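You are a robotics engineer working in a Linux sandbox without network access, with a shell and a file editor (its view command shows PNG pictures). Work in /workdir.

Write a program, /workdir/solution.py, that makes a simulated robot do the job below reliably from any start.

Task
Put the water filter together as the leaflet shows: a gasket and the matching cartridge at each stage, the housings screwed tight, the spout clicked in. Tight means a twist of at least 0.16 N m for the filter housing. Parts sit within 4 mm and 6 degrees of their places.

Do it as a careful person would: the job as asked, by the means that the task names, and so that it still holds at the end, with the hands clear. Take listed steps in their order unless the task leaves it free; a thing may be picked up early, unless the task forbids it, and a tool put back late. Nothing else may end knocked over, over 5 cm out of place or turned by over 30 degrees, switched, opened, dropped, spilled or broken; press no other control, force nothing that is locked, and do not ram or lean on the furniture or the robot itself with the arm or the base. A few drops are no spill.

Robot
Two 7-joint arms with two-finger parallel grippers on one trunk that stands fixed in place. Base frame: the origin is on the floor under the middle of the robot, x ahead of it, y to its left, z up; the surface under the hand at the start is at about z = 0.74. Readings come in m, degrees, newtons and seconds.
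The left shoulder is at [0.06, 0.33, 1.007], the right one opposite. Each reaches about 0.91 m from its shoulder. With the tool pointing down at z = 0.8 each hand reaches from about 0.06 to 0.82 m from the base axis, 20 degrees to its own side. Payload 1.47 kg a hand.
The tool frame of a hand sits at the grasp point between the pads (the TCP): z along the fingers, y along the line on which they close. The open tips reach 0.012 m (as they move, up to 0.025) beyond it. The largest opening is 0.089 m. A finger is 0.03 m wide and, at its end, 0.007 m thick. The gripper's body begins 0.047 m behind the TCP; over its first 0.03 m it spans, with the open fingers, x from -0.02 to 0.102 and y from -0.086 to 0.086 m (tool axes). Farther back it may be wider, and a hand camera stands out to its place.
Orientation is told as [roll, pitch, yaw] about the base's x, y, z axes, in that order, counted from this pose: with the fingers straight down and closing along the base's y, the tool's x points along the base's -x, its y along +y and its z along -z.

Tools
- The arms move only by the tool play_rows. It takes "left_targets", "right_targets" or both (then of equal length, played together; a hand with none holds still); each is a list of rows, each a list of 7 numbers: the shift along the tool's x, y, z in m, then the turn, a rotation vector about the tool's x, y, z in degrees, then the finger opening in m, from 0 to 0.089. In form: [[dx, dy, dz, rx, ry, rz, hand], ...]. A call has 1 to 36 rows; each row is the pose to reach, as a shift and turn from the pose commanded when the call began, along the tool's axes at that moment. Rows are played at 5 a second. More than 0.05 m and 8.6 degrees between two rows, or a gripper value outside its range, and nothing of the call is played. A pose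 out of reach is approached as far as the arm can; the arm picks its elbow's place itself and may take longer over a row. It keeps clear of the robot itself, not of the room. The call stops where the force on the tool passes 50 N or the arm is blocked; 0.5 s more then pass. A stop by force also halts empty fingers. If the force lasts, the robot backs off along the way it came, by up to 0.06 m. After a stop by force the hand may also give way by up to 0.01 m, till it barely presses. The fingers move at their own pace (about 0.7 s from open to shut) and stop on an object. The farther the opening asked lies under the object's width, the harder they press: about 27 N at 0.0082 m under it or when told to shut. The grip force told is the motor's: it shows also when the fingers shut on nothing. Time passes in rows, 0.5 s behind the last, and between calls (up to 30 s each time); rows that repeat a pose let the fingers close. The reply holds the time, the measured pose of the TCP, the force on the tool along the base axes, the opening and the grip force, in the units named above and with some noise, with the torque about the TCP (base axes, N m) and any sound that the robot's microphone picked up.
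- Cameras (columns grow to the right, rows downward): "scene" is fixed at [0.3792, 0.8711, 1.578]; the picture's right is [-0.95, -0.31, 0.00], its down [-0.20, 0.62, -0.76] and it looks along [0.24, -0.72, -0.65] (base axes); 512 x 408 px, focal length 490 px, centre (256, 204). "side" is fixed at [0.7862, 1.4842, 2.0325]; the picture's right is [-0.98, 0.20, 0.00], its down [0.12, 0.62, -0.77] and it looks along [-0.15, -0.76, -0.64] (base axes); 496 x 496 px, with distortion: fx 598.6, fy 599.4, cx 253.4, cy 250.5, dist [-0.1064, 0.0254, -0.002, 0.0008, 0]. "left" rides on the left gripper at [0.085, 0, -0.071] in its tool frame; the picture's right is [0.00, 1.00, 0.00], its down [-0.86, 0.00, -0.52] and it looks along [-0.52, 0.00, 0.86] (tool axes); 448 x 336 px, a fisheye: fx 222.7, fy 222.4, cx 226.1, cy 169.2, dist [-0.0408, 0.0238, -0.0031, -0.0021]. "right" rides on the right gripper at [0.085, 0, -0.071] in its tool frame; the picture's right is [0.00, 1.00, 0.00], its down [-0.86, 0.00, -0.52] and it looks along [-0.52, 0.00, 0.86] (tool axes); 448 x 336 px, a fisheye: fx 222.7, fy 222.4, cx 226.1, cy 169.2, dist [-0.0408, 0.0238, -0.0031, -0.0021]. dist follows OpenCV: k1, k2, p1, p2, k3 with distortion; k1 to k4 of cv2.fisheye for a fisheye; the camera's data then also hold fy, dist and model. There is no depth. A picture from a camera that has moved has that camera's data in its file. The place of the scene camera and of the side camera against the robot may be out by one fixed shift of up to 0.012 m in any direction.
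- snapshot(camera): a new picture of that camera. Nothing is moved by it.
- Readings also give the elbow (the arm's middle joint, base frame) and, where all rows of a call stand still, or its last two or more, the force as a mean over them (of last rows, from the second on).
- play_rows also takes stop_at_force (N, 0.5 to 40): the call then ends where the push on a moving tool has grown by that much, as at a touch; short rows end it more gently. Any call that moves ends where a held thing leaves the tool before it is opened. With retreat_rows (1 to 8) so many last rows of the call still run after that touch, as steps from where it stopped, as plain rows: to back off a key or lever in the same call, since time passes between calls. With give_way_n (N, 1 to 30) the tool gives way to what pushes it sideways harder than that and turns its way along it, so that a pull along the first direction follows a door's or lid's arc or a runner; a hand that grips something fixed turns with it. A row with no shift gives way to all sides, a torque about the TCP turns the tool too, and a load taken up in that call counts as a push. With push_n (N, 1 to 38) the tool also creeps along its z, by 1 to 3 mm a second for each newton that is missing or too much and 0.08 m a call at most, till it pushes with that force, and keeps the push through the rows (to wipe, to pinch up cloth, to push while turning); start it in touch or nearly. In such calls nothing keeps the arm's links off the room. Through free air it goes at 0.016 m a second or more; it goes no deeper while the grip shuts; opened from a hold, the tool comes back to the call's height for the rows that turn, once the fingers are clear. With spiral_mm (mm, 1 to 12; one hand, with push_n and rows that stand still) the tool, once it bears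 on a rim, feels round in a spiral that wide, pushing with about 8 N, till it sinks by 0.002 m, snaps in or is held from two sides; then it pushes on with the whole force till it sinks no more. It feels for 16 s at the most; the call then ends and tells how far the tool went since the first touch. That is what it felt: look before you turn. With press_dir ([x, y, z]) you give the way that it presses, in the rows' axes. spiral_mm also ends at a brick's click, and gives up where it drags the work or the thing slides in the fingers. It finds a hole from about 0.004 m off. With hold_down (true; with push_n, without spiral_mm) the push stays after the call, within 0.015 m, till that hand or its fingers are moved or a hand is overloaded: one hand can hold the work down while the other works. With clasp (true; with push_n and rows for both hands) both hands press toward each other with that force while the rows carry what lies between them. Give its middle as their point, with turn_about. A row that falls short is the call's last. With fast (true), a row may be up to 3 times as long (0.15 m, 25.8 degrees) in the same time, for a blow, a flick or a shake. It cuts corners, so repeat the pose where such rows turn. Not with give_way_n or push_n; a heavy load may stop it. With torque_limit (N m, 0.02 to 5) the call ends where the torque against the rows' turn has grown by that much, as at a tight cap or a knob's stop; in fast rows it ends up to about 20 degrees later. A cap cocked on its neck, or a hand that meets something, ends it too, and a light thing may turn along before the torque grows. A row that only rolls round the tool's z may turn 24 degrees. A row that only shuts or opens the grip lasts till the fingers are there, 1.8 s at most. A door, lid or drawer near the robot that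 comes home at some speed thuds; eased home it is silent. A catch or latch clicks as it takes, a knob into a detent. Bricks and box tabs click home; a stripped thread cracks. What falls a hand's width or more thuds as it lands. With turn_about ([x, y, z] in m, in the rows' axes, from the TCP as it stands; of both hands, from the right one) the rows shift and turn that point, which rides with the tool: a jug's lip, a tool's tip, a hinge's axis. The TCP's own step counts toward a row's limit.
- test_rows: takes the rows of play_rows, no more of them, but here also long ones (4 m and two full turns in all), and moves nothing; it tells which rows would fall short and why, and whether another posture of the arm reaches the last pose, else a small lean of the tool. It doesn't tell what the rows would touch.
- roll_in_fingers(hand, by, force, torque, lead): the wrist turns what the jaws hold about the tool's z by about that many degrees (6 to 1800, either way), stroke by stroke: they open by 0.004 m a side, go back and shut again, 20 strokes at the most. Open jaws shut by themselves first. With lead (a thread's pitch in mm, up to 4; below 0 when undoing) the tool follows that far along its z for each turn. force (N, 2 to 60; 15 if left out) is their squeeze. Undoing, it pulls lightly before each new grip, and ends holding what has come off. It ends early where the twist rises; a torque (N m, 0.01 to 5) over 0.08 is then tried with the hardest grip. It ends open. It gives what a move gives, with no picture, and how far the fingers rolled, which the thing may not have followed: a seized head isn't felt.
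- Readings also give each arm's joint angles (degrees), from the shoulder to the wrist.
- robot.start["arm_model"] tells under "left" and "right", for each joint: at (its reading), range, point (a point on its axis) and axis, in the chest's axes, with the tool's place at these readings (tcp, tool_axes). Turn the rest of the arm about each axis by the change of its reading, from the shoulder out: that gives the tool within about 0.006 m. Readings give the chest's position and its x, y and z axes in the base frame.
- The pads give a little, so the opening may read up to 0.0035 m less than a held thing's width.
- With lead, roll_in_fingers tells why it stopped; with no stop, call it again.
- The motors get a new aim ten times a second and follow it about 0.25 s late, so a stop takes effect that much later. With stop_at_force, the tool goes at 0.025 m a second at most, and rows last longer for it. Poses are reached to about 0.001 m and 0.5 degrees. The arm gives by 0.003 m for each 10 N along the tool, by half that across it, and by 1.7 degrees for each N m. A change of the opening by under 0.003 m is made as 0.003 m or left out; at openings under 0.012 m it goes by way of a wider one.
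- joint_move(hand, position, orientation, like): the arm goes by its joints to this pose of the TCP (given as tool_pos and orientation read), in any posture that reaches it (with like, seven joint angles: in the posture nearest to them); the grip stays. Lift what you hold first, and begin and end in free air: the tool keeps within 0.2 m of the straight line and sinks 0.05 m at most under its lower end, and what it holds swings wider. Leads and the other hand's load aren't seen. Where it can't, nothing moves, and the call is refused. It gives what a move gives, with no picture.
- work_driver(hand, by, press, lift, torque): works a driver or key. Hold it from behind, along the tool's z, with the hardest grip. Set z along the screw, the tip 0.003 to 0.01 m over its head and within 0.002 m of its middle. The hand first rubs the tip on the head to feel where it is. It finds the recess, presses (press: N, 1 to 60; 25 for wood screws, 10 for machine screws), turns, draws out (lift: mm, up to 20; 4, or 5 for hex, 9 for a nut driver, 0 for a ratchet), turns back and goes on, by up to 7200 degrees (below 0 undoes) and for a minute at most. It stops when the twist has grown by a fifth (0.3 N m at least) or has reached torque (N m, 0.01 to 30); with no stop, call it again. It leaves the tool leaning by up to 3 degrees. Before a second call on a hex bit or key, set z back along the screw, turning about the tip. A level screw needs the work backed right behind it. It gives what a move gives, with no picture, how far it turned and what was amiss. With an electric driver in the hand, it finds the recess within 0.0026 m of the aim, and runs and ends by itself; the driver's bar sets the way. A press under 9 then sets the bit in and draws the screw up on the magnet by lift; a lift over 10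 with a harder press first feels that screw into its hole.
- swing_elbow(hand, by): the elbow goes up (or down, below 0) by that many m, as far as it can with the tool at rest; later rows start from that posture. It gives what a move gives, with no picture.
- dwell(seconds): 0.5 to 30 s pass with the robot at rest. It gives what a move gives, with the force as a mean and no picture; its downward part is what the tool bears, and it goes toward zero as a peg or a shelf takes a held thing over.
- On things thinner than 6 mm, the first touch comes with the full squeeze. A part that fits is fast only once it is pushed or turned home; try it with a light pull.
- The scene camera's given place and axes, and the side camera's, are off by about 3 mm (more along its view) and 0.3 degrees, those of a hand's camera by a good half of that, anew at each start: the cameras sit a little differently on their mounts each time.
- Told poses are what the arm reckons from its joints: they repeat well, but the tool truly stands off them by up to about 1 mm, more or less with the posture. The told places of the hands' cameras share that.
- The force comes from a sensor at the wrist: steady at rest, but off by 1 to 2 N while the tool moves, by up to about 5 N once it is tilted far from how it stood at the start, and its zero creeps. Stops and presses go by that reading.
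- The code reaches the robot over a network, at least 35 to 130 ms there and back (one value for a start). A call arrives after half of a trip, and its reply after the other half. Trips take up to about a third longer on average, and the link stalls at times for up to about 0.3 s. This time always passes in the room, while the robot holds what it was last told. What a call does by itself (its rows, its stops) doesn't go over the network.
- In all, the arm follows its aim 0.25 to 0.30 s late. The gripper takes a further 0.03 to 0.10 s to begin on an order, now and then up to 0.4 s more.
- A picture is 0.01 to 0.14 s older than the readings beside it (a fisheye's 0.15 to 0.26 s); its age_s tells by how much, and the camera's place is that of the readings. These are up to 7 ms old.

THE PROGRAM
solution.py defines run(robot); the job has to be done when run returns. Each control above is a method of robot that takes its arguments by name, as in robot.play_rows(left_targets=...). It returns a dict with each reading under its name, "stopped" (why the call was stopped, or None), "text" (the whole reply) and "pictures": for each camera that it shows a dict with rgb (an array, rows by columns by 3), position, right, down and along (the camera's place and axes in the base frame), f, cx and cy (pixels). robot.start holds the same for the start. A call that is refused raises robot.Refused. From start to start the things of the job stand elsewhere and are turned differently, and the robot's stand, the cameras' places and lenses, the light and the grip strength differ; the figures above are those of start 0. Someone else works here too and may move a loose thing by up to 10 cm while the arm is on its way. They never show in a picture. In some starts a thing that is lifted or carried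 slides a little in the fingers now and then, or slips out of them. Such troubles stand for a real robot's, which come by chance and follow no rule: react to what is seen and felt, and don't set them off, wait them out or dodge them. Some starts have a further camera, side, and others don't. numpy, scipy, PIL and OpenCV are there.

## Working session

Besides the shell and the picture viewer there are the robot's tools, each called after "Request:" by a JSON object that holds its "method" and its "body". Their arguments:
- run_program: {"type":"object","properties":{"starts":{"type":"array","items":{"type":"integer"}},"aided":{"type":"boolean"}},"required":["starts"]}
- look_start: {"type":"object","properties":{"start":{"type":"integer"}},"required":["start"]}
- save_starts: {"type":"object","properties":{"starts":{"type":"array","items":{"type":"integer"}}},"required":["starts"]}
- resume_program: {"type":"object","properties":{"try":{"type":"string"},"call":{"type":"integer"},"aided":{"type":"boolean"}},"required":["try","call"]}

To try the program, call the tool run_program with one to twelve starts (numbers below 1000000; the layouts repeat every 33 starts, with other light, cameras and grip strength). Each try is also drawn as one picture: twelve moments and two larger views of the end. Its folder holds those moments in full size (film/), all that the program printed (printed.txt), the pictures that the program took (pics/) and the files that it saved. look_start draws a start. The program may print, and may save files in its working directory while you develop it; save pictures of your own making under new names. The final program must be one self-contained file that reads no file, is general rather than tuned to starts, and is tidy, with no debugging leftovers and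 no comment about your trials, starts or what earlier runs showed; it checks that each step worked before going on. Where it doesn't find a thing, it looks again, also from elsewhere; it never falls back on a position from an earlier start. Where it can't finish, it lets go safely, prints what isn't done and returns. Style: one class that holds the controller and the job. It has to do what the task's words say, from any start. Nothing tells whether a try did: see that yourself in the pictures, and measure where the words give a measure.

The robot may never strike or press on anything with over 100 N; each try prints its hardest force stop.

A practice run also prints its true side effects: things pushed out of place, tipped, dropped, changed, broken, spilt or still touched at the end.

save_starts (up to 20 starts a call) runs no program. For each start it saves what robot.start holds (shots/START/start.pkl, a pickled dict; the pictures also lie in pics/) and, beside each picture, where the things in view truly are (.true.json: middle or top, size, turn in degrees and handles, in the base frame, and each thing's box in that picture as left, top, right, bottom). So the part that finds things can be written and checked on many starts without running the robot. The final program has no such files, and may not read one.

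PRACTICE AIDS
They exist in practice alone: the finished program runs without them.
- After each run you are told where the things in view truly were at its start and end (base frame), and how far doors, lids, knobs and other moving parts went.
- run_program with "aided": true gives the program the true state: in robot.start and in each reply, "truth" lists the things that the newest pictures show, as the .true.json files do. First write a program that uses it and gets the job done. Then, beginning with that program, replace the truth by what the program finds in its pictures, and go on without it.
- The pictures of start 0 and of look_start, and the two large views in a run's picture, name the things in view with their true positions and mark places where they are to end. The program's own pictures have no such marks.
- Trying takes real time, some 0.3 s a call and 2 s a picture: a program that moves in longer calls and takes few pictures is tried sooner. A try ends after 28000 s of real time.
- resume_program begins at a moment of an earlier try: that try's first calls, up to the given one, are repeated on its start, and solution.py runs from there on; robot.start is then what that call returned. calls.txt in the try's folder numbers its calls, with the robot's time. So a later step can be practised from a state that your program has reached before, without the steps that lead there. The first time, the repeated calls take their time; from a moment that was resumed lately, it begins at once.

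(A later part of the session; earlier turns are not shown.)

```bash
cd /workdir; wc -l src/*.py dev/*.py; cat dev/mk.sh; cat src/a_head.py
```

```text
   234 src/a_head.py
   325 src/b_vision.py
   284 src/c_motion.py
   226 src/d_seeing.py
   221 src/e_handling.py
   193 src/f_job.py
     9 dev/al.py
    61 dev/cam.py
    23 dev/colstat.py
     8 dev/common.py
    16 dev/dbg.py
    64 dev/dbg2.py
    74 dev/dbg3.py
    24 dev/ds.py
   266 dev/e1.py
     8 dev/ed.py
    33 dev/exp1.py
    18 dev/exp10.py
    13 dev/exp11.py
    10 dev/exp12.py
    22 dev/exp2.py
    22 dev/exp3.py
    16 dev/exp4.py
    19 dev/exp5.py
    35 dev/exp6.py
    18 dev/exp7.py
    37 dev/exp8.py
    11 dev/exp9.py
    13 dev/g1.py
    22 dev/g2.py
    73 dev/lib0.py
    24 dev/lint.py
    19 dev/m2.py
    10 dev/m3.py
    12 dev/m4.py
    10 dev/mkds.py
    67 dev/mock.py
    10 dev/mont.py
    43 dev/pv.py
    16 dev/q1.py
    14 dev/q10.py
    35 dev/q11.py
     8 dev/q12.py
    14 dev/q13.py
    29 dev/q14.py
    10 dev/q2.py
    45 dev/q3.py
    14 dev/q4.py
    13 dev/q5.py
    15 dev/q6.py
    19 dev/q7.py
    22 dev/q8.py
    30 dev/q9.py
     7 dev/s1.py
    25 dev/s2.py
     4 dev/s3.py
    11 dev/s4.py
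    48 dev/survey.py
    33 dev/sv.py
    23 dev/t1.py
    11 dev/t2.py
    17 dev/t3.py
    23 dev/t4.py
    31 dev/t5.py
    26 dev/t6.py
    14 dev/t7.py
    26 dev/t8.py
    13 dev/up.py
    15 dev/vw.py
    17 dev/x1.py
    23 dev/x2.py
     7 dev/z1.py
  3251 total
#!/bin/bash
cd /workdir; cat src/[a-f]_*.py "$@" > solution.py && python3 -m pyflakes solution.py 2>/dev/null; python3 -c "import ast;ast.parse(open('/workdir/solution.py').read())"; wc -l solution.py
"""Puts the three-stage water filter together: gaskets, cartridges, housings, spout.

Lengths are in metres and angles in degrees, in the robot's base frame. A pose is a pair
(position, 3x3 matrix whose columns are the tool's axes).
"""
from functools import cache
from itertools import product
from types import SimpleNamespace

import cv2
import numpy as np
from scipy.ndimage import gaussian_filter1d
from scipy.spatial.transform import Rotation

UP = np.array([0.0, 0.0, 1.0])
FINGERS_DOWN = np.diag([-1.0, 1.0, -1.0])
HANDS = ("left", "right")

# The arms.
SHOULDER = {"left": np.array([0.06, 0.33, 1.007]), "right": np.array([0.06, -0.33, 1.007])}
PARKING = {"left": np.array([0.38, 0.48, 1.04]), "right": np.array([0.36, -0.42, 1.04])}
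WRIST_LENGTH, WRIST_OFFSET, MAX_STRETCH, ARM_GIVE = 0.247, 0.076, 0.636, 0.0006
WIDE_OPEN, CAMERA_PLACE = 0.089, np.array([0.085, 0.0, -0.071])

# The table and the base. The base's own frame has x to its back and y to its left.
TABLE, TRAY_FLOOR, RIB_TOP = 0.74, 0.744, 0.753
TABLE_FRONT, TABLE_HALF_WIDTH, LEAFLET_FOOT = 0.44, 0.565, 0.84
BASE_HALF = np.array([0.045, 0.1625])
BASE_TOP, BOSS_TOP, SPIGOT_TOP, SOCKET_TOP = 0.773, 0.787, 0.805, 0.789
STAGES, SOCKET = (0.118, 0.030, -0.058), -0.133
TRAY_HALF, SPOUT_HOLDER = np.array([0.085, 0.135]), np.array([-0.050, 0.044, 0.003])
WOOD = np.array([165.0, 107.0, 59.0])

# The parts: radius and length.
CARTRIDGES = ("sediment", "carbon", "mineral")
SIZE = {"gasket": (0.0275, 0.004), "housing": (0.029, 0.121), "spout": (0.009, 0.187),
        **dict.fromkeys(CARTRIDGES, (0.0175, 0.095))}
ARCH_RADIUS, ARCH_HEIGHT, TUBE_RADIUS = 0.030, 0.152, 0.0046
COUNT = {"tray": 2, "housing": 3, "gasket": 3, **dict.fromkeys(CARTRIDGES, 1), "spout": 1}

# The height of a part's foot: where it hovers over its place, and where it comes to rest there.
HEIGHTS = {"gasket": (0.835, BASE_TOP), "housing": (0.906, 0.7835), "spout": (0.815, 0.7735),
           **dict.fromkeys(CARTRIDGES, (0.832, BOSS_TOP))}
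TIGHT_TORQUE, THREAD_PITCH, THREAD_ANGLE = 0.25, 2, 1060

# The fingers' opening round a part, the opening asked to hold it, and its width between them.
OPENINGS = {"gasket": (0.063, 0.032, 0.033), "housing": (0.075, 0.04, 0.056), "spout": (0.04, 0.0, 0.009),
            **dict.fromkeys(CARTRIDGES, (0.048, 0.02, 0.035))}

# Ways to hold a part: how far under its top, how far the fingers lean from its axis, and from which sides.
ALL_ROUND = range(0, 360, 15)
TOP_LEANS = (0, 10, -10, 18, -18, 25, -25)
SIDE_HOLDS = [(drop, way * lean, ALL_ROUND) for way in (1, -1)
              for drop, lean in ((0.025, 45), (0.03, 60), (0.04, 75), (0.04, 90), (0.06, 90), (0.06, 105))]
HOLDS = {"gasket": [(0.002, lean, ALL_ROUND) for lean in range(0, 21, 4)],
         "housing": [(0.012, lean, ALL_ROUND) for lean in TOP_LEANS] + SIDE_HOLDS,
         "spout": [(0.015, lean, (0, 180)) for lean in TOP_LEANS[:3]]
         + [(0.085, way * lean, (90, 270)) for way in (1, -1) for lean in (60, 75, 90, 105)],
         **dict.fromkeys(CARTRIDGES, [(0.005, lean, ALL_ROUND) for lean in TOP_LEANS] + SIDE_HOLDS)}


def other(hand):
    return HANDS[1 - HANDS.index(hand)]


def side_of(hand):
    return 1 if hand == "left" else -1


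def unit(v):
    v = np.asarray(v, float)
    return v / (np.linalg.norm(v, axis=-1, keepdims=True) + 1e-12)


def heading(yaw):
    """The level direction at this yaw."""
    a = np.radians(yaw)
    return np.stack([np.cos(a), np.sin(a), np.zeros_like(a)], -1)


def bearing(v):
    return float(np.degrees(np.arctan2(v[1], v[0])))


def turn(axis, angle):
    return Rotation.from_rotvec(unit(axis) * angle, degrees=True).as_matrix()


def turn_between(a, b):
    """The least turn that takes direction a to direction b."""
    axis = np.cross(a, b)
    return turn(axis, np.degrees(np.arctan2(np.linalg.norm(axis), a @ b)))


def angle_between(a, b):
    return float(np.degrees(np.arccos(np.clip(unit(a) @ unit(b), -1, 1))))


def tool_frame(yaw, lean=0.0):
    """Fingers down with the camera behind them, facing `yaw`; the tips lean ahead by `lean`."""
    return Rotation.from_euler("yz", [-lean, yaw], degrees=True).as_matrix() @ FINGERS_DOWN


def at_height(p, z):
    return np.array([p[0], p[1], z])


def tip_reach(gap):
    """How far the fingertips stand beyond the TCP at this opening."""
    return float(np.interp(gap, [0.035, 0.055, 0.07, 0.089], [0.025, 0.022, 0.019, 0.0124]))


def lattice(xs, ys, zs, radius):
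    """Spheres (x, y, z, radius) on a lattice."""
    return np.array([(x, y, z, radius) for x in xs for y in ys for z in zs])


def gripper_spheres(gap):
    """The gripper and its camera as spheres in the tool frame."""
    tip, half = tip_reach(gap), gap / 2
    knuckle = np.array([0, np.interp(gap, [0, 0.04, 0.066, 0.089], [0.042, 0.060, 0.071, 0.078]),
                        tip - np.interp(gap, [0.04, 0.089], [0.075, 0.082]), 0.010])
    across = (-0.0115, -0.004, 0.004, 0.0115)
    side = np.vstack([
        lattice(across, [half + 0.004], [tip - 0.004], 0.0042),
        lattice((-0.008, 0, 0.008), [half + 0.0075], tip - np.linspace(0.015, 0.05, 5), 0.008),
        np.linspace([0, half + 0.008, tip - 0.048, 0.010], knuckle, 5),
        np.linspace(knuckle, [0, 0.045, -0.085, 0.010], 3)])
    body = [lattice((-0.008, 0.017), np.linspace(-0.038, 0.038, 5), (-0.062, -0.08), 0.016),
            lattice([0], (-0.02, 0.02), (-0.105, -0.135), 0.036),
            lattice([-0.038], [0], (-0.095, -0.115), 0.022),
            lattice([0], [0], (-0.165, -0.2, -0.24), 0.046),
            np.linspace([0.093, 0, -0.083, 0.021], [0.045, 0, -0.118, 0.010], 4)]
    return np.vstack([side, side * [1, -1, 1, 1], *body])


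def spout_line(count=20):
    """The middle line of the spout's tube: foot at the origin, arch towards -x."""
    a = np.linspace(0, np.pi, count)
    arch = np.stack([ARCH_RADIUS * (np.cos(a) - 1), 0 * a, ARCH_HEIGHT + ARCH_RADIUS * np.sin(a)], -1)
    return np.vstack([np.linspace([0, 0, 0.055], arch[0], count, endpoint=False), arch,
                      np.linspace(arch[-1], arch[-1] - 0.016 * UP, count // 4 + 1)[1:]])


def new_part(kind, foot, axes=None):
    """A part: the middle of its lower end, and its own axes with z along its length."""
    return SimpleNamespace(kind=kind, foot=np.array(foot, float), axes=np.eye(3) if axes is None else axes)


def along(part, distance):
    return part.foot + distance * part.axes[:, 2]


def middle(part):
    return along(part, SIZE[part.kind][1] / 2 if part.kind in SIZE else 0.0)


def lean_of(part):
    return angle_between(part.axes[:, 2], UP)


def part_spheres(part):
    """The part as spheres."""
    radius, length = SIZE[part.kind]
    if part.kind == "spout":
        local = np.vstack([np.c_[spout_line(12), np.full(27, TUBE_RADIUS + 0.001)],
                           lattice([0], [0], (0.005, 0.012), TUBE_RADIUS),
                           lattice([0], [0], (0.022, 0.034, 0.046), radius)])
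    else:
        small = min(0.007, length / 2)
        ring = heading(np.arange(0, 360, 30)) * (radius - small)
        levels = np.linspace(small, length - small, 1 + int(length / 0.015))
        local = np.vstack([np.c_[ring + z * UP, np.full(len(ring), small)] for z in levels])
    return np.c_[part.foot + local[:, :3] @ part.axes.T, local[:, 3]]


def prism_distance(plan, z, low, high):
    """The distance to an upright prism, given the distance to its ground plan."""
    tall = np.maximum(low - z, z - high)
    return np.hypot(np.maximum(plan, 0), np.maximum(tall, 0)) + np.minimum(np.maximum(plan, tall), 0)


def prisms_of(thing, x, y, z):
    """The thing as upright prisms in its own frame: (distance to the ground plan, lowest and highest level)."""
    if thing.kind == "base":
        stage = np.min([np.hypot(x, y - at) for at in STAGES], 0)
        return [(np.maximum(abs(x) - BASE_HALF[0], abs(y) - BASE_HALF[1]), 0, BASE_TOP - TABLE),
                (stage - 0.022, 0, BOSS_TOP - TABLE), (stage - 0.006, 0, SPIGOT_TOP - TABLE),
                (np.hypot(x, y - SOCKET) - 0.012, 0, SOCKET_TOP - TABLE)]
    if thing.kind == "tray":
        plan = np.maximum(abs(x) - TRAY_HALF[0], abs(y) - TRAY_HALF[1])
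        ribs = np.maximum(abs(x + 0.043) - 0.03, abs(np.minimum(abs(y), abs(abs(y) - 0.088)) - 0.012) - 0.002)
        return [(plan, 0, TRAY_FLOOR - TABLE), (np.minimum(abs(plan + 0.002) - 0.002, ribs), 0, RIB_TOP - TABLE)]
    if thing.kind == "spout":
        arch = np.hypot(np.hypot(x + ARCH_RADIUS, np.maximum(z - ARCH_HEIGHT, 0)) - ARCH_RADIUS, y)
        return [(arch - TUBE_RADIUS, 0.13, 1), (np.hypot(x, y) - TUBE_RADIUS, 0, ARCH_HEIGHT),
                (np.hypot(x, y) - 0.012, 0, 0.052)]
    if thing.kind == "cap":
        return [(np.hypot(x, y) - 0.0265, 0.105, 0.119)]
    if thing.kind == "gasket":
        return [(abs(np.hypot(x, y) - 0.025) - 0.0025, 0, SIZE["gasket"][1])]
    return [(np.hypot(x, y) - SIZE[thing.kind][0], 0, SIZE[thing.kind][1])]


def local_coordinates(thing, points):
    return np.moveaxis((points - thing.foot) @ thing.axes, -1, 0)


def distance_to(thing, points):
    """The distance from each point to the thing; below zero inside it."""
    x, y, z = local_coordinates(thing, points)
    return np.min([prism_distance(plan, z, low, high) for plan, low, high in prisms_of(thing, x, y, z)], 0)


def pose_of(part):
    return part.foot, part.axes


def chained(outer, inner):
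    """The pose `inner`, which is given in the frame `outer`, told in that frame's own parent."""
    return outer[0] + outer[1] @ inner[0], outer[1] @ inner[1]


def inverse(pose):
    return -pose[1].T @ pose[0], pose[1].T


def moved(part, pose):
    return new_part(part.kind, *chained(pose, pose_of(part)))


def handiest(choices):
    """The possible ones among (effort, choice) pairs, from the least effort on."""
    return [choice for effort, choice in sorted(choices, key=lambda entry: entry[0]) if effort < np.inf]
```

```bash
cd /workdir; cat src/b_vision.py
```

```text
# ---------------------------------------------------------------------- outlines
# A shape is a table of edge points: place, tangent, the two faces that meet there, and rounding.

def edge_table(points, tangents, front, back, radius):
    columns = np.broadcast_arrays(points, tangents, front, back)
    return np.hstack([*columns, np.full((len(points), 1), radius)])


def crease(points, one, two, radius=0.0):
    return np.vstack([edge_table(points, np.cross(a, b), a, b, radius) for a, b in ((one, two), (two, one))])


def tube(line, radius):
    tangents = unit(np.gradient(line, axis=0))
    return np.vstack([edge_table(line, way * tangents, 0.0, 0.0, radius) for way in (1, -1)])


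def frame_shape(half, z, face, rounding=0.0):
    """The four level edges of a box's top or bottom face."""
    tables = []
    for out in heading(np.arange(0, 360, 90.0)):
        side = np.cross(UP, out)
        span = abs(side[:2]) @ half - 0.006
        line = out * (abs(out[:2]) @ half - rounding) + np.outer(np.linspace(-span, span, int(span / 0.005)), side)
        tables.append(crease(line + z * UP - rounding * face, out, face, rounding))
    return np.vstack(tables)


def drum_shape(radius, low, high):
    out = heading(np.arange(0, 360, 12.0))
    line = np.outer(np.linspace(low + 0.003, high - 0.003, 2 + int((high - low) / 0.007)), UP)
    return np.vstack([tube(line, radius), crease(radius * out + low * UP, out, -UP),
                      crease(radius * out + high * UP, out, UP)])


def rim_shape(radius, z, face, near_side=False):
    """The round edge of a level face, wherever that face shows; or only where the wall under it shows too."""
    out = heading(np.arange(0, 360, 12.0))
    return edge_table(abs(radius) * out + z * UP, np.sign(radius) * np.cross(face, out), face, -out * near_side, 0.0)


SHAPES = {"base": frame_shape(BASE_HALF, BASE_TOP - TABLE, UP, 0.004),
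          "tray": np.vstack([frame_shape(TRAY_HALF, RIB_TOP - TABLE, UP), frame_shape(TRAY_HALF, 0, -UP)]),
          "gasket": tube(0.0254 * heading(np.arange(0, 360, 10.0)) + 0.0023 * UP, 0.0031),
          "spout": np.vstack([tube(spout_line(), TUBE_RADIUS), drum_shape(0.009, 0.015, 0.052),
                              tube(np.linspace(0.002 * UP, 0.011 * UP, 4), TUBE_RADIUS)]),
          "housing": np.vstack([drum_shape(0.0286, 0.103, 0.118), rim_shape(0.026, 0.1205, UP, near_side=True),
                                drum_shape(0.029, 0.001, 0.0145), rim_shape(-0.0235, 0.0145, UP),
                                rim_shape(-0.0235, 0.001, -UP)]),
          **dict.fromkeys(CARTRIDGES, np.vstack([drum_shape(0.0186, 0.001, 0.095), rim_shape(0.0187, 0.095, UP, near_side=True)]))}

# The colour map of each kind, and for some the mix of red, green and blue in which they outshine what is round them.
COLOUR = {"base": "white", "tray": "green", "gasket": "red", "housing": "white", "spout": "chrome",
          "sediment": "white", "carbon": "black", "mineral": "blue"}
MIX = {"base": (0, 0, 1), "tray": (-1, 1, 0), "gasket": (0.5, -1.25, 0)}

# What proves a thing to be there: in a search, the least share of its outline with an edge on it and the least
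# contrast; in a look at where it should be, the least score.
PROOF = {"base": (0.4, 0.2, 0.4), "tray": (0.4, 0.2, 0.4), "gasket": (0.5, 0.4, 0.55), "housing": (0.48, 0.24, 0.46),
         "spout": (0.52, 0.35, 0.55), "sediment": (0.55, 0.35, 0.56), "carbon": (0.55, 0.35, 0.7), "mineral": (0.55, 0.35, 0.7)}


def outline(shape, foot, axes, eye):
    """The edge points, the way out of the silhouette at each, and whether each is on the silhouette.

    `foot` and `axes` may hold many poses at once.
    """
    points, tangents, front, back, radius = shape[:, :3], shape[:, 3:6], shape[:, 6:9], shape[:, 9:12], shape[:, 12:]
    rays = points - (eye - foot)[..., None, :] @ axes
    shown = ((rays * front).sum(-1) <= 0) & ((rays * back).sum(-1) >= 0)
    out = np.cross(rays, tangents)
    distance = np.sqrt((out ** 2).sum(-1, keepdims=True)) + 1e-9
    out /= distance
    sine = np.minimum(radius / distance, 0.7)
    points = points + radius * (np.sqrt(1 - sine ** 2) * out - sine * np.cross(tangents, out))
    to_base = np.swapaxes(axes, -1, -2)
    return foot[..., None, :] + points @ to_base, out @ to_base, shown & (distance[..., 0] > 2 * radius[:, 0])


# ---------------------------------------------------------------------- pictures

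def ramp(x, zero, one):
    return np.clip((x - zero) / (one - zero), 0, 1)


def chroma(rgb):
    red, green, blue = np.log(cv2.GaussianBlur(rgb, (0, 0), 0.6) + 4).transpose(2, 0, 1)
    return red - green, blue - green


def balanced(rgb):
    """The picture with exposure and colour cast evened out on the table's wood."""
    rgb = rgb.astype(np.float32)
    red, blue = chroma(rgb)
    wood = (abs(red - 0.43) < 0.2) & (abs(blue + 0.58) < 0.17)
    return rgb * np.float32(WOOD / np.median(rgb[wood], 0)) if wood.sum() > 1000 else rgb


def colour_maps(rgb):
    red, blue = chroma(rgb)
    light = rgb.max(-1)
    green = ramp(red, 0.2, 0.08) * ramp(blue, -0.08, -0.16) * ramp(red + blue, -0.1, -0.24) * ramp(light, 210, 180)
    smooth = cv2.GaussianBlur(rgb, (0, 0), 0.8)
    detail = np.linalg.norm(cv2.morphologyEx(smooth, cv2.MORPH_GRADIENT, np.ones((3, 3))), axis=-1)
    plain = np.maximum(green, ramp(red - blue, 0.55, 0.8))
    return {"green": green, "chrome": ramp(cv2.GaussianBlur(detail * (1 - plain), (0, 0), 1.2), 6, 24),
            "white": (1 - green) * ramp(rgb[..., 2], 85, 125) * ramp(abs(red - 0.11), 0.25, 0.15) * ramp(blue, -0.42, -0.3),
            "red": ramp(red + blue, 0.15, 0.35) * ramp(red, 0.4, 0.6),
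            "blue": ramp(blue - red, 0.25, 0.55),
            "black": ramp(light, 110, 78) * ramp(red + blue, -0.22, -0.1) * ramp(red, 0.45, 0.3) * ramp(blue - red, 0.5, 0.3)}


def project(view, points):
    local = (points - view.eye) @ view.axes
    off_axis = np.hypot(local[..., 0], local[..., 1]) + 1e-9
    angle = np.minimum(np.arctan2(off_axis, local[..., 2]), 1.5)
    bent = angle * np.polyval([*view.lens[::-1], 1], angle * angle)
    return local[..., :2] * (bent / off_axis)[..., None] * view.focal + view.centre


def sample(image, pixels):
    """The image's values at these places; 0 outside it."""
    flat = pixels.reshape(-1, 2).astype(np.float32)
    padded = np.resize(flat, (len(flat) // 1024 + 1, 1024, 2))
    values = cv2.remap(image, padded, None, cv2.INTER_LINEAR)
    return values.reshape(-1, *image.shape[2:])[:len(flat)].reshape(pixels.shape[:-1] + image.shape[2:])


def new_view(hand, picture, pose, gap):
    """A picture of a hand's fisheye, with a mask of the pixels that the gripper leaves free."""
    rgb = balanced(picture["rgb"])
    view = SimpleNamespace(hand=hand, pose=pose, rgb=rgb, maps=colour_maps(rgb), eye=np.array(picture["position"], float),
                           axes=np.array([picture["right"], picture["down"], picture["along"]], float).T,
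                           focal=np.array([picture["f"], picture.get("fy", picture["f"])]),
                           centre=np.array([picture["cx"], picture["cy"]]) - 0.5, lens=list(picture["dist"])[:4])
    view.free = np.zeros(rgb.shape[:2], np.float32)
    cv2.circle(view.free[2:-2, 2:-2], tuple(int(v) - 2 for v in view.centre), int(0.97 * view.focal[0]), 1, -1)
    mask_gripper(view, pose, gap)
    return view


def mask_gripper(view, pose, gap):
    for corners in gripper_blocks(gap):
        hull = cv2.convexHull(project(view, pose[0] + corners @ pose[1].T).round().astype(np.int32))
        cv2.fillConvexPoly(view.free, hull, 0)
        cv2.polylines(view.free, [hull], True, 0, 4)


def gripper_blocks(gap):
    """Convex blocks in the tool frame that cover the fingers and the palm."""
    tip, half = tip_reach(gap), gap / 2
    knuckle = np.interp(gap, [0, 0.04, 0.066, 0.089], [0.052, 0.070, 0.081, 0.088])
    blocks = [list(product((-0.03, 0.031), np.linspace(-0.056, 0.056, 7), (-0.047, -0.06)))]
    for side in (1, -1):
        root = list(product((-0.016, 0.016), side * np.array([half - 0.001, half + 0.018]), [tip - 0.046]))
        blocks.append(root + list(product((-0.016, 0.016), side * np.array([half - 0.001, half + 0.008]), [tip])))
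        blocks.append(root + list(product((-0.012, 0.012), side * np.array([0.03, knuckle]), (tip - 0.07, -0.075))))
    return [np.array(block) for block in blocks]


def remount(view, change):
    """Shifts and turns the camera on its hand by a small change, told in the tool's axes."""
    frame = view.pose[1]
    view.eye = view.eye + frame @ change[:3]
    view.axes = Rotation.from_rotvec(frame @ change[3:]).as_matrix() @ view.axes


def in_sight(view, points, others):
    """How far each point is in the picture, clear of the gripper and not behind one of the other things."""
    way = points[:, None] + np.arange(0.004, 0.16, 0.005)[:, None] * unit(view.eye - points)[:, None]
    clear = np.all([(distance_to(thing, way) > 0).all(1) for thing in others], 0)
    return clear & (sample(view.free, project(view, points)) > 0.99)


def silhouette(part, view, others):
    """The points of the part's outline that are in sight, the way out at each, and their share of the whole."""
    points, out, shown = outline(SHAPES[part.kind], part.foot, part.axes, view.eye)
    seen = in_sight(view, points[shown], others)
    if part.kind == "housing":
        seen &= in_sight(view, points[shown], [new_part("cap", *pose_of(part))])
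    return points[shown][seen], out[shown][seen], seen.sum() / (len(seen) + 1)


def find_edges(view, mix, points, out, reach):
    """Looks `reach` pixels to both sides of each point for the edge.

    Gives the size of a pixel there, the edge's offset in pixels, and how much it is to be trusted.
    """
    pixels = project(view, points)
    across = project(view, points + 1e-4 * out) - pixels
    pixel_size = 1e-4 / np.linalg.norm(across, axis=-1)
    steps = np.arange(-reach - 1, reach + 1.1, 0.5)
    lines = pixels[:, None] + steps[:, None] * unit(across)[:, None]
    profile = gaussian_filter1d(sample(view.rgb, lines), 1.0, axis=1)
    slope = profile[:, :-2] - profile[:, 2:]
    slope = np.linalg.norm(slope, axis=-1) if mix is None else slope @ mix
    steps, rows = steps[1:-1], np.arange(len(points))
    best = 1 + np.argmax((slope * (1 - 0.6 * (steps / reach) ** 2))[:, 1:-1], 1)
    before, peak, after = (slope[rows, best + k] for k in (-1, 0, 1))
    offset = steps[best] + np.clip(0.25 * (after - before) / np.maximum(2 * peak - before - after, 1e-3), -0.5, 0.5)
    free = sample(view.free, lines[rows, best + 1]) * sample(view.free, pixels)
    return pixel_size, offset, ramp(peak, 3, 12) * (free > 0.99)


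def refine(part, views, spread, reaches=(5, 3, 2, 2), others=(), frame=np.eye(3), camera_spread=0.0):
    """Moves the part until its outline lies on the edges in the views.

    `spread` tells how far it may be off: along the axes of `frame`, and round them in degrees.
    With a `camera_spread` the camera's mounting is fitted too, and its change is returned.
    """
    spread = np.r_[spread[:3], np.radians(spread[3:]), 0.3, camera_spread * np.repeat([0.002, 0.004], 3)] + 1e-9
    total = np.zeros(13)
    for reach in reaches:
        pivot, lines = middle(part), []
        for view in views:
            (points, out, _), tool = silhouette(part, view, others), view.pose[1]
            if len(points):
                pixel_size, offset, trust = find_edges(view, MIX.get(part.kind), points, out, reach)
                effects = np.c_[out @ frame, np.cross(points - pivot, out) @ frame, pixel_size,
                                -out @ tool, -np.cross(points - view.eye, out) @ tool] / pixel_size[:, None]
                lines.append(np.c_[effects * spread, offset, trust])
        if not lines:
            break
        effects, offset, trust = np.split(np.vstack(lines), [13, 14], axis=1)
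        miss = offset
        for tolerance in np.geomspace(reach, 0.15 * reach, 6):
            weighted = effects * trust / (1 + (miss / tolerance) ** 2) ** 2
            step = np.linalg.solve(weighted.T @ effects + np.eye(13), (weighted * offset).sum(0) - total)
            miss = offset - effects @ step[:, None]
        total = (total + step) * (np.arange(13) != 6)
        step *= spread
        swing = Rotation.from_rotvec(frame @ step[3:6]).as_matrix()
        part.foot, part.axes = pivot + frame @ step[:3] + swing @ (part.foot - pivot), swing @ part.axes
        for view in views if camera_spread else ():
            remount(view, step[7:])
    return (total * spread)[7:]


def evidence(part, views, others=()):
    """How well the views bear the part out.

    Gives the share of its outline that is in sight, the share of that with an edge right on it,
    and how sharply the part's colour ends there.
    """
    colour, mix = COLOUR[part.kind], MIX.get(part.kind)
    shares, scores = [], [np.zeros((1, 2))]
    for view in views:
        points, out, share = silhouette(part, view, others)
        shares.append(share)
        if len(points):
            _, offset, trust = find_edges(view, mix, points, out, 2)
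            inner, outer = (sample(view.maps[colour], project(view, points + depth * out)) for depth in (-0.0025, 0.005))
            scores.append(np.c_[trust * (abs(offset) < 1), inner - outer])
    return (max(shares), *np.vstack(scores).mean(0))


def score_of(part, views, others):
    share, edges, contrast = evidence(part, views, others)
    return (edges + contrast / 2) * (share > 0.15)


def best_fit(parts, views, spread, others, frame=np.eye(3)):
    """Fits each guess to the views and gives the one that explains the most; the first is the likeliest beforehand."""
    def merit(part):
        refine(part, views, spread, (5, 3, 2, 2), others, frame)
        share, edges, contrast = evidence(part, views, others)
        return share * (edges + contrast / 2 - 0.2 + 0.05 * (part is parts[0]))

    return max(parts, key=merit)


def resting_poses(kind):
    """The ways in which a thing can rest on the table or in a tray: (height of its foot, axes)."""
    yaws = [turn(UP, yaw) for yaw in np.arange(0, 360, 7.5)]
    if kind in ("base", "tray"):
        return [(TABLE, turn(UP, yaw)) for yaw in np.arange(-48, 49, 3) * (1 if kind == "base" else 1.9)]
    if kind == "gasket":
        return [(z, np.eye(3)) for z in (RIB_TOP, TRAY_FLOOR - 0.002, BASE_TOP)]
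    if kind == "spout":
        fallen = [(TABLE + height, turn([1, 0, 0], way * tilt)) for way in (1, -1)
                  for height, tilt in ((0.008, 90), (0.022, 96), (0.036, 100), (0.05, 105), (0.005, 80))]
        return [(z, yaw @ axes) for yaw in yaws for z, axes in [(TRAY_FLOOR + 0.011, turn([0, -1, 0], 16)), *fallen]]
    lying = [(TRAY_FLOOR - 0.001 + SIZE[kind][0], yaw @ turn([0, -1, 0], 90)) for yaw in yaws]
    return [(TRAY_FLOOR - 0.001, np.eye(3))] + lying[:48 if kind == "housing" else 24]


def guesses(kind, views, low, high, step=0.004):
    """Resting poses between two corners of the table, from the one that fits the views best on down."""
    xs, ys = (np.arange(a - 0.14, b + 0.14, step) for a, b in zip(low, high))
    grid = np.stack([*np.meshgrid(xs, ys, indexing="ij"), np.zeros((len(xs), len(ys)))], -1)
    eye = np.mean([view.eye for view in views], 0) - at_height((np.array(low) + high) / 2, 0)

    @cache
    def plane(level):
        pixels = [project(view, grid + level * step * UP) for view in views]
        free = [sample(view.free, p) for view, p in zip(views, pixels)]
        seen = sum(sample(view.maps[COLOUR[kind]], p) * f for view, p, f in zip(views, pixels, free))
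        return seen / np.maximum(sum(free), min(2, len(views)))

    found = []
    for z, axes in resting_poses(kind):
        centre = at_height(middle(new_part(kind, z * UP, axes)), 0)
        points, out, shown = outline(SHAPES[kind], z * UP - centre, axes, eye)
        score = np.zeros(grid.shape[:2], np.float32)
        for depth, sign in ((-0.003, 1), (0.007, -1)):
            for i, j, level in ((points + depth * out)[shown] / step).round().astype(int):
                score += sign * np.roll(plane(level), (-i, -j), (0, 1))
        score *= ((grid[..., :2] >= low) & (grid[..., :2] <= high)).all(-1) / shown.sum()
        peaks = (score == cv2.dilate(score, np.ones((7, 7)))) & (score > 0.1)
        found += [(s, new_part(kind, p + z * UP - centre, axes)) for s, p in zip(score[peaks], grid[peaks])]
    return sorted(found, key=lambda entry: -entry[0])


def ribbing(housing, views, height):
    """How strongly the housing's band at this height shows the cap's 22 ribs."""
    strengths = [0.0]
    for view in views:
        angles = bearing((view.eye - along(housing, height)) @ housing.axes) + np.arange(-50, 51, 2.0)
        pixels = project(view, along(housing, height) + 0.0285 * heading(angles) @ housing.axes.T)
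        if sample(view.free, pixels).min() > 0.99:
            shade = np.log(sample(view.rgb, pixels).mean(-1) + 4)
            ripple = np.clip(shade - gaussian_filter1d(shade, 4), -0.03, 0.03)
            strengths.append(abs(ripple @ np.exp(22j * np.radians(angles))))
    return sum(strengths) / max(1, len(strengths) - 1)
```

```bash
cd /workdir; cat src/c_motion.py
```

```text
class FilterAssembler:
    """The controller of both arms, what they see, and the job."""

    def __init__(self, robot):
        self.robot = robot
        self.readings = dict(robot.start)
        self.aim = {hand: self.pose(hand) for hand in HANDS}
        self.opening = {hand: WIDE_OPEN for hand in HANDS}
        self.load = {hand: None for hand in HANDS}
        self.mounting = {hand: np.zeros(6) for hand in HANDS}
        self.table_middle = 0.0
        self.base = None
        self.loose = []
        self.fitted = []
        self.cartridges = CARTRIDGES
        self.last_seen = np.zeros(3)
        self.rolled = dict.fromkeys(STAGES, 0.0)
        self.heard = ""

    # ------------------------------------------------------------------ readings and rows

    def pose(self, hand):
        angles = Rotation.from_euler("xyz", self.readings[hand + "_orientation"], degrees=True)
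        return np.array(self.readings[hand + "_tool_pos"], float), angles.as_matrix() @ FINGERS_DOWN

    def gap(self, hand):
        return self.readings[hand + "_finger_gap"]

    def joints(self, hand):
        return self.readings[hand + "_joint angles"]

    def held(self, hand):
        """The hand's load where it is now."""
        return moved(self.load[hand], self.pose(hand))

    def command(self, name, **arguments):
        reply = getattr(self.robot, name)(**arguments)
        self.readings.update(reply)
        self.heard += str(reply.get("heard", ""))
        return reply

    def rows(self, hand, poses):
        start, axes = self.aim[hand]
        rows, last = [], np.zeros(3)
        for p, frame in poses:
            swing = Rotation.from_matrix(axes.T @ frame).as_rotvec(degrees=True)
            last = min((swing, swing - 360 * unit(swing)), key=lambda v: np.linalg.norm(v - last))
            rows.append([*map(float, axes.T @ (p - start)), *map(float, last), float(self.opening[hand])])
        return rows

    def follow(self, hand, poses, **options):
        """Plays the poses as rows. The reply tells under "arrived" whether the last one was reached."""
        while True:
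            rows = self.rows(hand, poses[:36])
            count = next((i for i, row in enumerate(rows) if np.linalg.norm(row[3:6]) > 165), len(rows))
            reply = self.command("play_rows", **{hand + "_targets": rows[:count]}, **options)
            self.aim[hand], poses = poses[count - 1], poses[count:]
            reply["arrived"] = not reply["stopped"] and self.lag(hand) < 4
            if reply["stopped"] or "push_n" in options or self.lag(hand) > 1.5:
                self.aim[hand] = self.pose(hand)
            self.check_load(hand)
            if reply["stopped"] and (not options or "held thing left" in reply["stopped"]):
                raise RuntimeError(f"the {hand} arm was stopped: {reply['stopped']}")
            if not poses or not reply["arrived"]:
                return reply

    def grips(self, hand):
        return self.readings[hand + "_finger_force"] > 0.9 and self.gap(hand) > 0.004

    def check_load(self, hand):
        part = self.load[hand]
        if part and not self.grips(hand):
            self.command("dwell", seconds=1.0)
            if not self.grips(hand):
                self.last_seen, self.load[hand] = self.held(hand).foot, None
                raise RuntimeError(f"the {part.kind} slipped out of the fingers")

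    def lag(self, hand):
        """How far the tool stands from its aim, in millimetres or in degrees."""
        (p, frame), (aim, aim_frame) = self.pose(hand), self.aim[hand]
        return max(1000 * np.linalg.norm(p - aim), np.degrees(Rotation.from_matrix(frame.T @ aim_frame).magnitude()))

    def glide(self, hand, p=None, frame=None, step=0.03, rest=0, **options):
        """A short straight move, then `rest` rows standing still."""
        start, axes = self.aim[hand]
        shift = np.zeros(3) if p is None else p - start
        swing = np.zeros(3) if frame is None else Rotation.from_matrix(axes.T @ frame).as_rotvec()
        count = int(max(1, np.ceil(np.linalg.norm(shift) / step), np.ceil(np.degrees(np.linalg.norm(swing)) / 7)))
        poses = [(start + shift * t, axes @ Rotation.from_rotvec(swing * t).as_matrix())
                 for t in np.arange(1, count + 1) / count]
        return self.follow(hand, poses + poses[-1:] * rest, **options)

    def shift(self, hand, by, **options):
        return self.glide(hand, self.aim[hand][0] + by, **options)

    def settle(self, hand, p, frame):
        """Goes to a pose nearby, and makes up for what the arm misses it by."""
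        self.glide(hand, p, frame, step=0.015, rest=2)
        for _ in range(3):
            miss = p - self.pose(hand)[0]
            if np.linalg.norm(miss) < 0.0003:
                break
            self.shift(hand, miss, rest=2)

    def set_fingers(self, hand, opening, rest=2):
        self.opening[hand] = opening
        return self.glide(hand, rest=rest)

    def down(self, hand):
        """The way down in the tool's axes."""
        return [float(v) for v in -self.aim[hand][1][2]]

    # ------------------------------------------------------------------ reach and room

    @staticmethod
    def wrist(hand, p, fingers):
        """How far the arm is stretched, and the way from the tool's axis to the wrist joint."""
        arm = p - WRIST_LENGTH * fingers - SHOULDER[hand]
        inward = unit(np.cross(np.cross(UP, arm), fingers))
        return np.linalg.norm(arm + WRIST_OFFSET * inward, axis=-1), inward

    @staticmethod
    def crosswise(hand, p, fingers):
        """How far the fingers point across the arm's plane; at 1 the wrist locks."""
        return abs((unit(np.cross(UP, p - WRIST_LENGTH * fingers - SHOULDER[hand])) * fingers).sum(-1))

    def reaches(self, hand, p, frame):
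        return self.wrist(hand, p, frame[:, 2])[0] <= MAX_STRETCH

    def twist(self, hand, p, frame):
        """The roll of the tool against the arm; the last joint has its stops near 0 and 360."""
        inward = self.wrist(hand, p, frame[:, 2])[1]
        return np.degrees(np.arctan2(-np.cross(inward, frame[:, 0]) @ frame[:, 2], inward @ frame[:, 0])) % 360

    def twist_now(self, hand):
        twist = self.twist(hand, *self.aim[hand])
        by_joint = 180 + self.joints(hand)[6] * side_of(hand)
        return twist + 360 * round((by_joint - twist) / 360)

    def clearance(self, poses, spheres, ignore=None):
        """The least room round these spheres, which ride with the tool, at each pose."""
        frames = np.array([frame for _, frame in poses])
        points = np.array([p for p, _ in poses])[:, None] + spheres[:, :3] @ frames.transpose(0, 2, 1)
        return (self.room(points, ignore) - spheres[:, 3]).min(1)

    def bulk(self, hand):
        """The gripper and its load as spheres."""
        if self.load[hand]:
            return np.vstack([gripper_spheres(self.gap(hand)), part_spheres(self.load[hand])])
        return gripper_spheres(self.opening[hand])

    def room(self, points, ignore=None):
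        """The distance from each point to the table, the leaflet, the fridge or the nearest known thing."""
        x, y, z = np.moveaxis(points - [0, self.table_middle, 0], -1, 0)
        furniture = [prism_distance(TABLE_FRONT - x, z, 0, TABLE),
                     prism_distance(np.maximum(LEAFLET_FOOT + 0.01 - x, abs(y) - 0.35), z, 0, TABLE + 0.27),
                     prism_distance(np.maximum(TABLE_FRONT + 0.08 - x, y + TABLE_HALF_WIDTH + 0.03), z, 0, 2)]
        return np.min(furniture + [distance_to(thing, points) for thing in self.things(ignore)], 0)

    def things(self, but=None):
        """Everything that is known to stand on the table."""
        fitted = [moved(part, pose_of(self.base)) for part in self.fitted if part is not but]
        return [thing for thing in (self.base, *self.loose) if thing and thing is not but] + fitted

    def on_base(self, y, z, x=0.0):
        return self.base.foot + self.base.axes @ [x, y, z - TABLE]

    def seat(self, kind, y):
        """A part as it sits in its place on the base."""
        return new_part(kind, self.on_base(y, HEIGHTS[kind][1]), self.base.axes)

    # ------------------------------------------------------------------ travelling

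    def leg(self, hand, start, end, step, angle_step):
        """Evenly spaced poses from one (position, finger direction, twist) to another."""
        def poses_at(shares):
            p, fingers, twist = (a + (b - a) * shares[:, None] for a, b in zip(start, end))
            fingers = unit(fingers)
            inward = self.wrist(hand, p, fingers)[1]
            x = np.cos(np.radians(twist)) * inward - np.sin(np.radians(twist)) * np.cross(fingers, inward)
            return p, np.stack([x, np.cross(fingers, x), fingers], -1)

        shares = np.linspace(0, 1, 61)
        p, frames = poses_at(shares)
        turns = np.degrees(Rotation.from_matrix(frames[:-1].transpose(0, 2, 1) @ frames[1:]).magnitude())
        effort = np.r_[0, np.cumsum(np.maximum(np.linalg.norm(p[1] - p[0]) / step, turns / angle_step) + 1e-9)]
        marks = np.linspace(0, effort[-1], int(np.ceil(effort[-1])) + 1)[1:]
        return list(zip(*poses_at(np.interp(marks, effort, shares))))

    def drawn_in(self, hand, p, fingers):
        """The point moved towards the shoulder until the arm reaches it."""
        while self.wrist(hand, p, fingers)[0] > MAX_STRETCH - 0.004:
            p = p + 0.005 * unit(at_height(SHOULDER[hand] - p, 0))
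        return p

    def routes(self, hand, start, end, aside):
        """Ways from start to end: straight, over the top, or round by the table's front; after a step aside."""
        for way in heading(np.arange(0, 360, 45.0 if aside else 360.0)):
            out = (start[0] + aside * way, *start[1:])
            yield [start, out, end]
            for height in max(start[0][2], end[0][2]) + np.array([0, 0.02, 0.04, 0.07, 0.1, 0.14, 0.18, 0.24]):
                first, last = [(self.drawn_in(hand, at_height(p, height), fingers), fingers, twist)
                               for p, fingers, twist in (out, end)]
                yield [start, out, first, last, end]
                before = [(np.array([min(p[0], TABLE_FRONT + 0.08), p[1], p[2]]), fingers, twist)
                          for p, fingers, twist in (first, last)]
                yield [start, out, first, *before, last, end]

    def route_is_free(self, hand, route, margin):
        """Whether the route is in reach and keeps the margin; near its ends, a share of the room that there is."""
        bulk = self.bulk(hand)
        ends = [self.clearance(self.leg(hand, stop, stop, 1, 1), bulk)[0] for stop in (route[0], route[-1])]
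        for a, b in zip(route, route[1:]):
            poses = self.leg(hand, a, b, 0.012, 5)
            places, fingers = np.array([p for p, _ in poses]), np.array([frame[:, 2] for _, frame in poses])
            needed = np.full(len(poses), margin)
            for stop, room in zip((route[0], route[-1]), ends):
                sideways = np.linalg.norm((places - stop[0])[:, :2], axis=1)
                needed = np.minimum(needed, min(0.6 * room, room - 0.001) + 0.2 * np.maximum(sideways - 0.02, 0))
            if self.wrist(hand, places, fingers)[0].max() > MAX_STRETCH + 0.004 \
                    or self.crosswise(hand, places, fingers).max() > 0.9 or (self.clearance(poses, bulk) < needed).any():
                return False
        return True

    def arm_can(self, hand, poses):
        picks = np.unique(np.linspace(0, len(poses) - 1, 30).round().astype(int))
        reply = self.robot.test_rows(**{hand + "_targets": self.rows(hand, [poses[i] for i in picks])})
        return "fall short" not in reply["text"]

    def travel(self, hand, p, frame):
        """Takes the tool to the pose by a way that is free and in reach. Tells whether it got there."""
        if not self.load[hand] and self.is_contorted(hand):
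            self.straighten(hand)
        now = self.twist_now(hand)
        twist = self.twist(hand, p, frame)
        twists = sorted((t for t in (twist - 360, twist, twist + 360) if -10 < t < 370), key=lambda t: abs(t - now))
        start = (self.aim[hand][0], self.aim[hand][1][:, 2], now)
        manners = [(0.028, 0), (0.015, 0), (0.005, 0), (0.005, 0.045)] if self.load[hand] else [(0.015, 0), (0.005, 0)]
        for (margin, aside), twist in product(manners, twists):
            free = (route for route in self.routes(hand, start, (p, frame[:, 2], twist), aside)
                    if self.route_is_free(hand, route, margin))
            for route, _ in zip(free, range(3)):
                poses = []
                for a, b in zip(route, route[1:]):
                    if np.linalg.norm(a[0] - b[0]) > 1e-4 or a[2] != b[2] or b is route[-1]:
                        poses += self.leg(hand, a, b, 0.032 if self.load[hand] else 0.045, 8)
                        poses.append(poses[-1])
                if self.arm_can(hand, poses):
                    return self.follow(hand, poses)["arrived"]
        return False

    def swing_to(self, hand, p, frame):
        """Goes to the pose by the joints, into the posture with the elbow on top. Only for free air."""
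        side = side_of(hand)
        like = [-side * bearing(p - SHOULDER[hand]), 25, 0, 90, 0, 65, side * (self.twist(hand, p, frame) - 180)]
        angles = Rotation.from_matrix(frame @ FINGERS_DOWN).as_euler("xyz", degrees=True)
        try:
            reply = self.command("joint_move", hand=hand, position=[float(v) for v in p],
                                 orientation=[float(v) for v in angles], like=[float(v) for v in like])
        except self.robot.Refused:
            return False
        self.aim[hand] = (p, frame)
        if reply["stopped"] or self.lag(hand) > 1:
            self.aim[hand] = self.pose(hand)
        return not reply["stopped"]

    def is_contorted(self, hand):
        """Whether the elbow or the wrist has turned over, or would on the way to pointing down."""
        _, _, upper_arm, _, forearm, wrist, _ = self.joints(hand)
        return abs(upper_arm) > 80 or abs(forearm) > 110 or wrist < 10

    def parking(self, hand):
        return PARKING[hand], tool_frame(bearing(PARKING[hand] - SHOULDER[hand]) + np.clip(self.twist_now(hand), 30, 330))

    def straighten(self, hand):
        p, frame = self.aim[hand]
        self.glide(hand, self.drawn_in(hand, at_height(p, PARKING[hand][2]), frame[:, 2]), rest=1)
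        self.swing_to(hand, *self.parking(hand))

    def park(self, hand):
        if not self.load[hand] and np.linalg.norm(self.aim[hand][0] - PARKING[hand]) > 0.02:
            if not self.travel(hand, *self.parking(hand)):
                self.straighten(hand)
```

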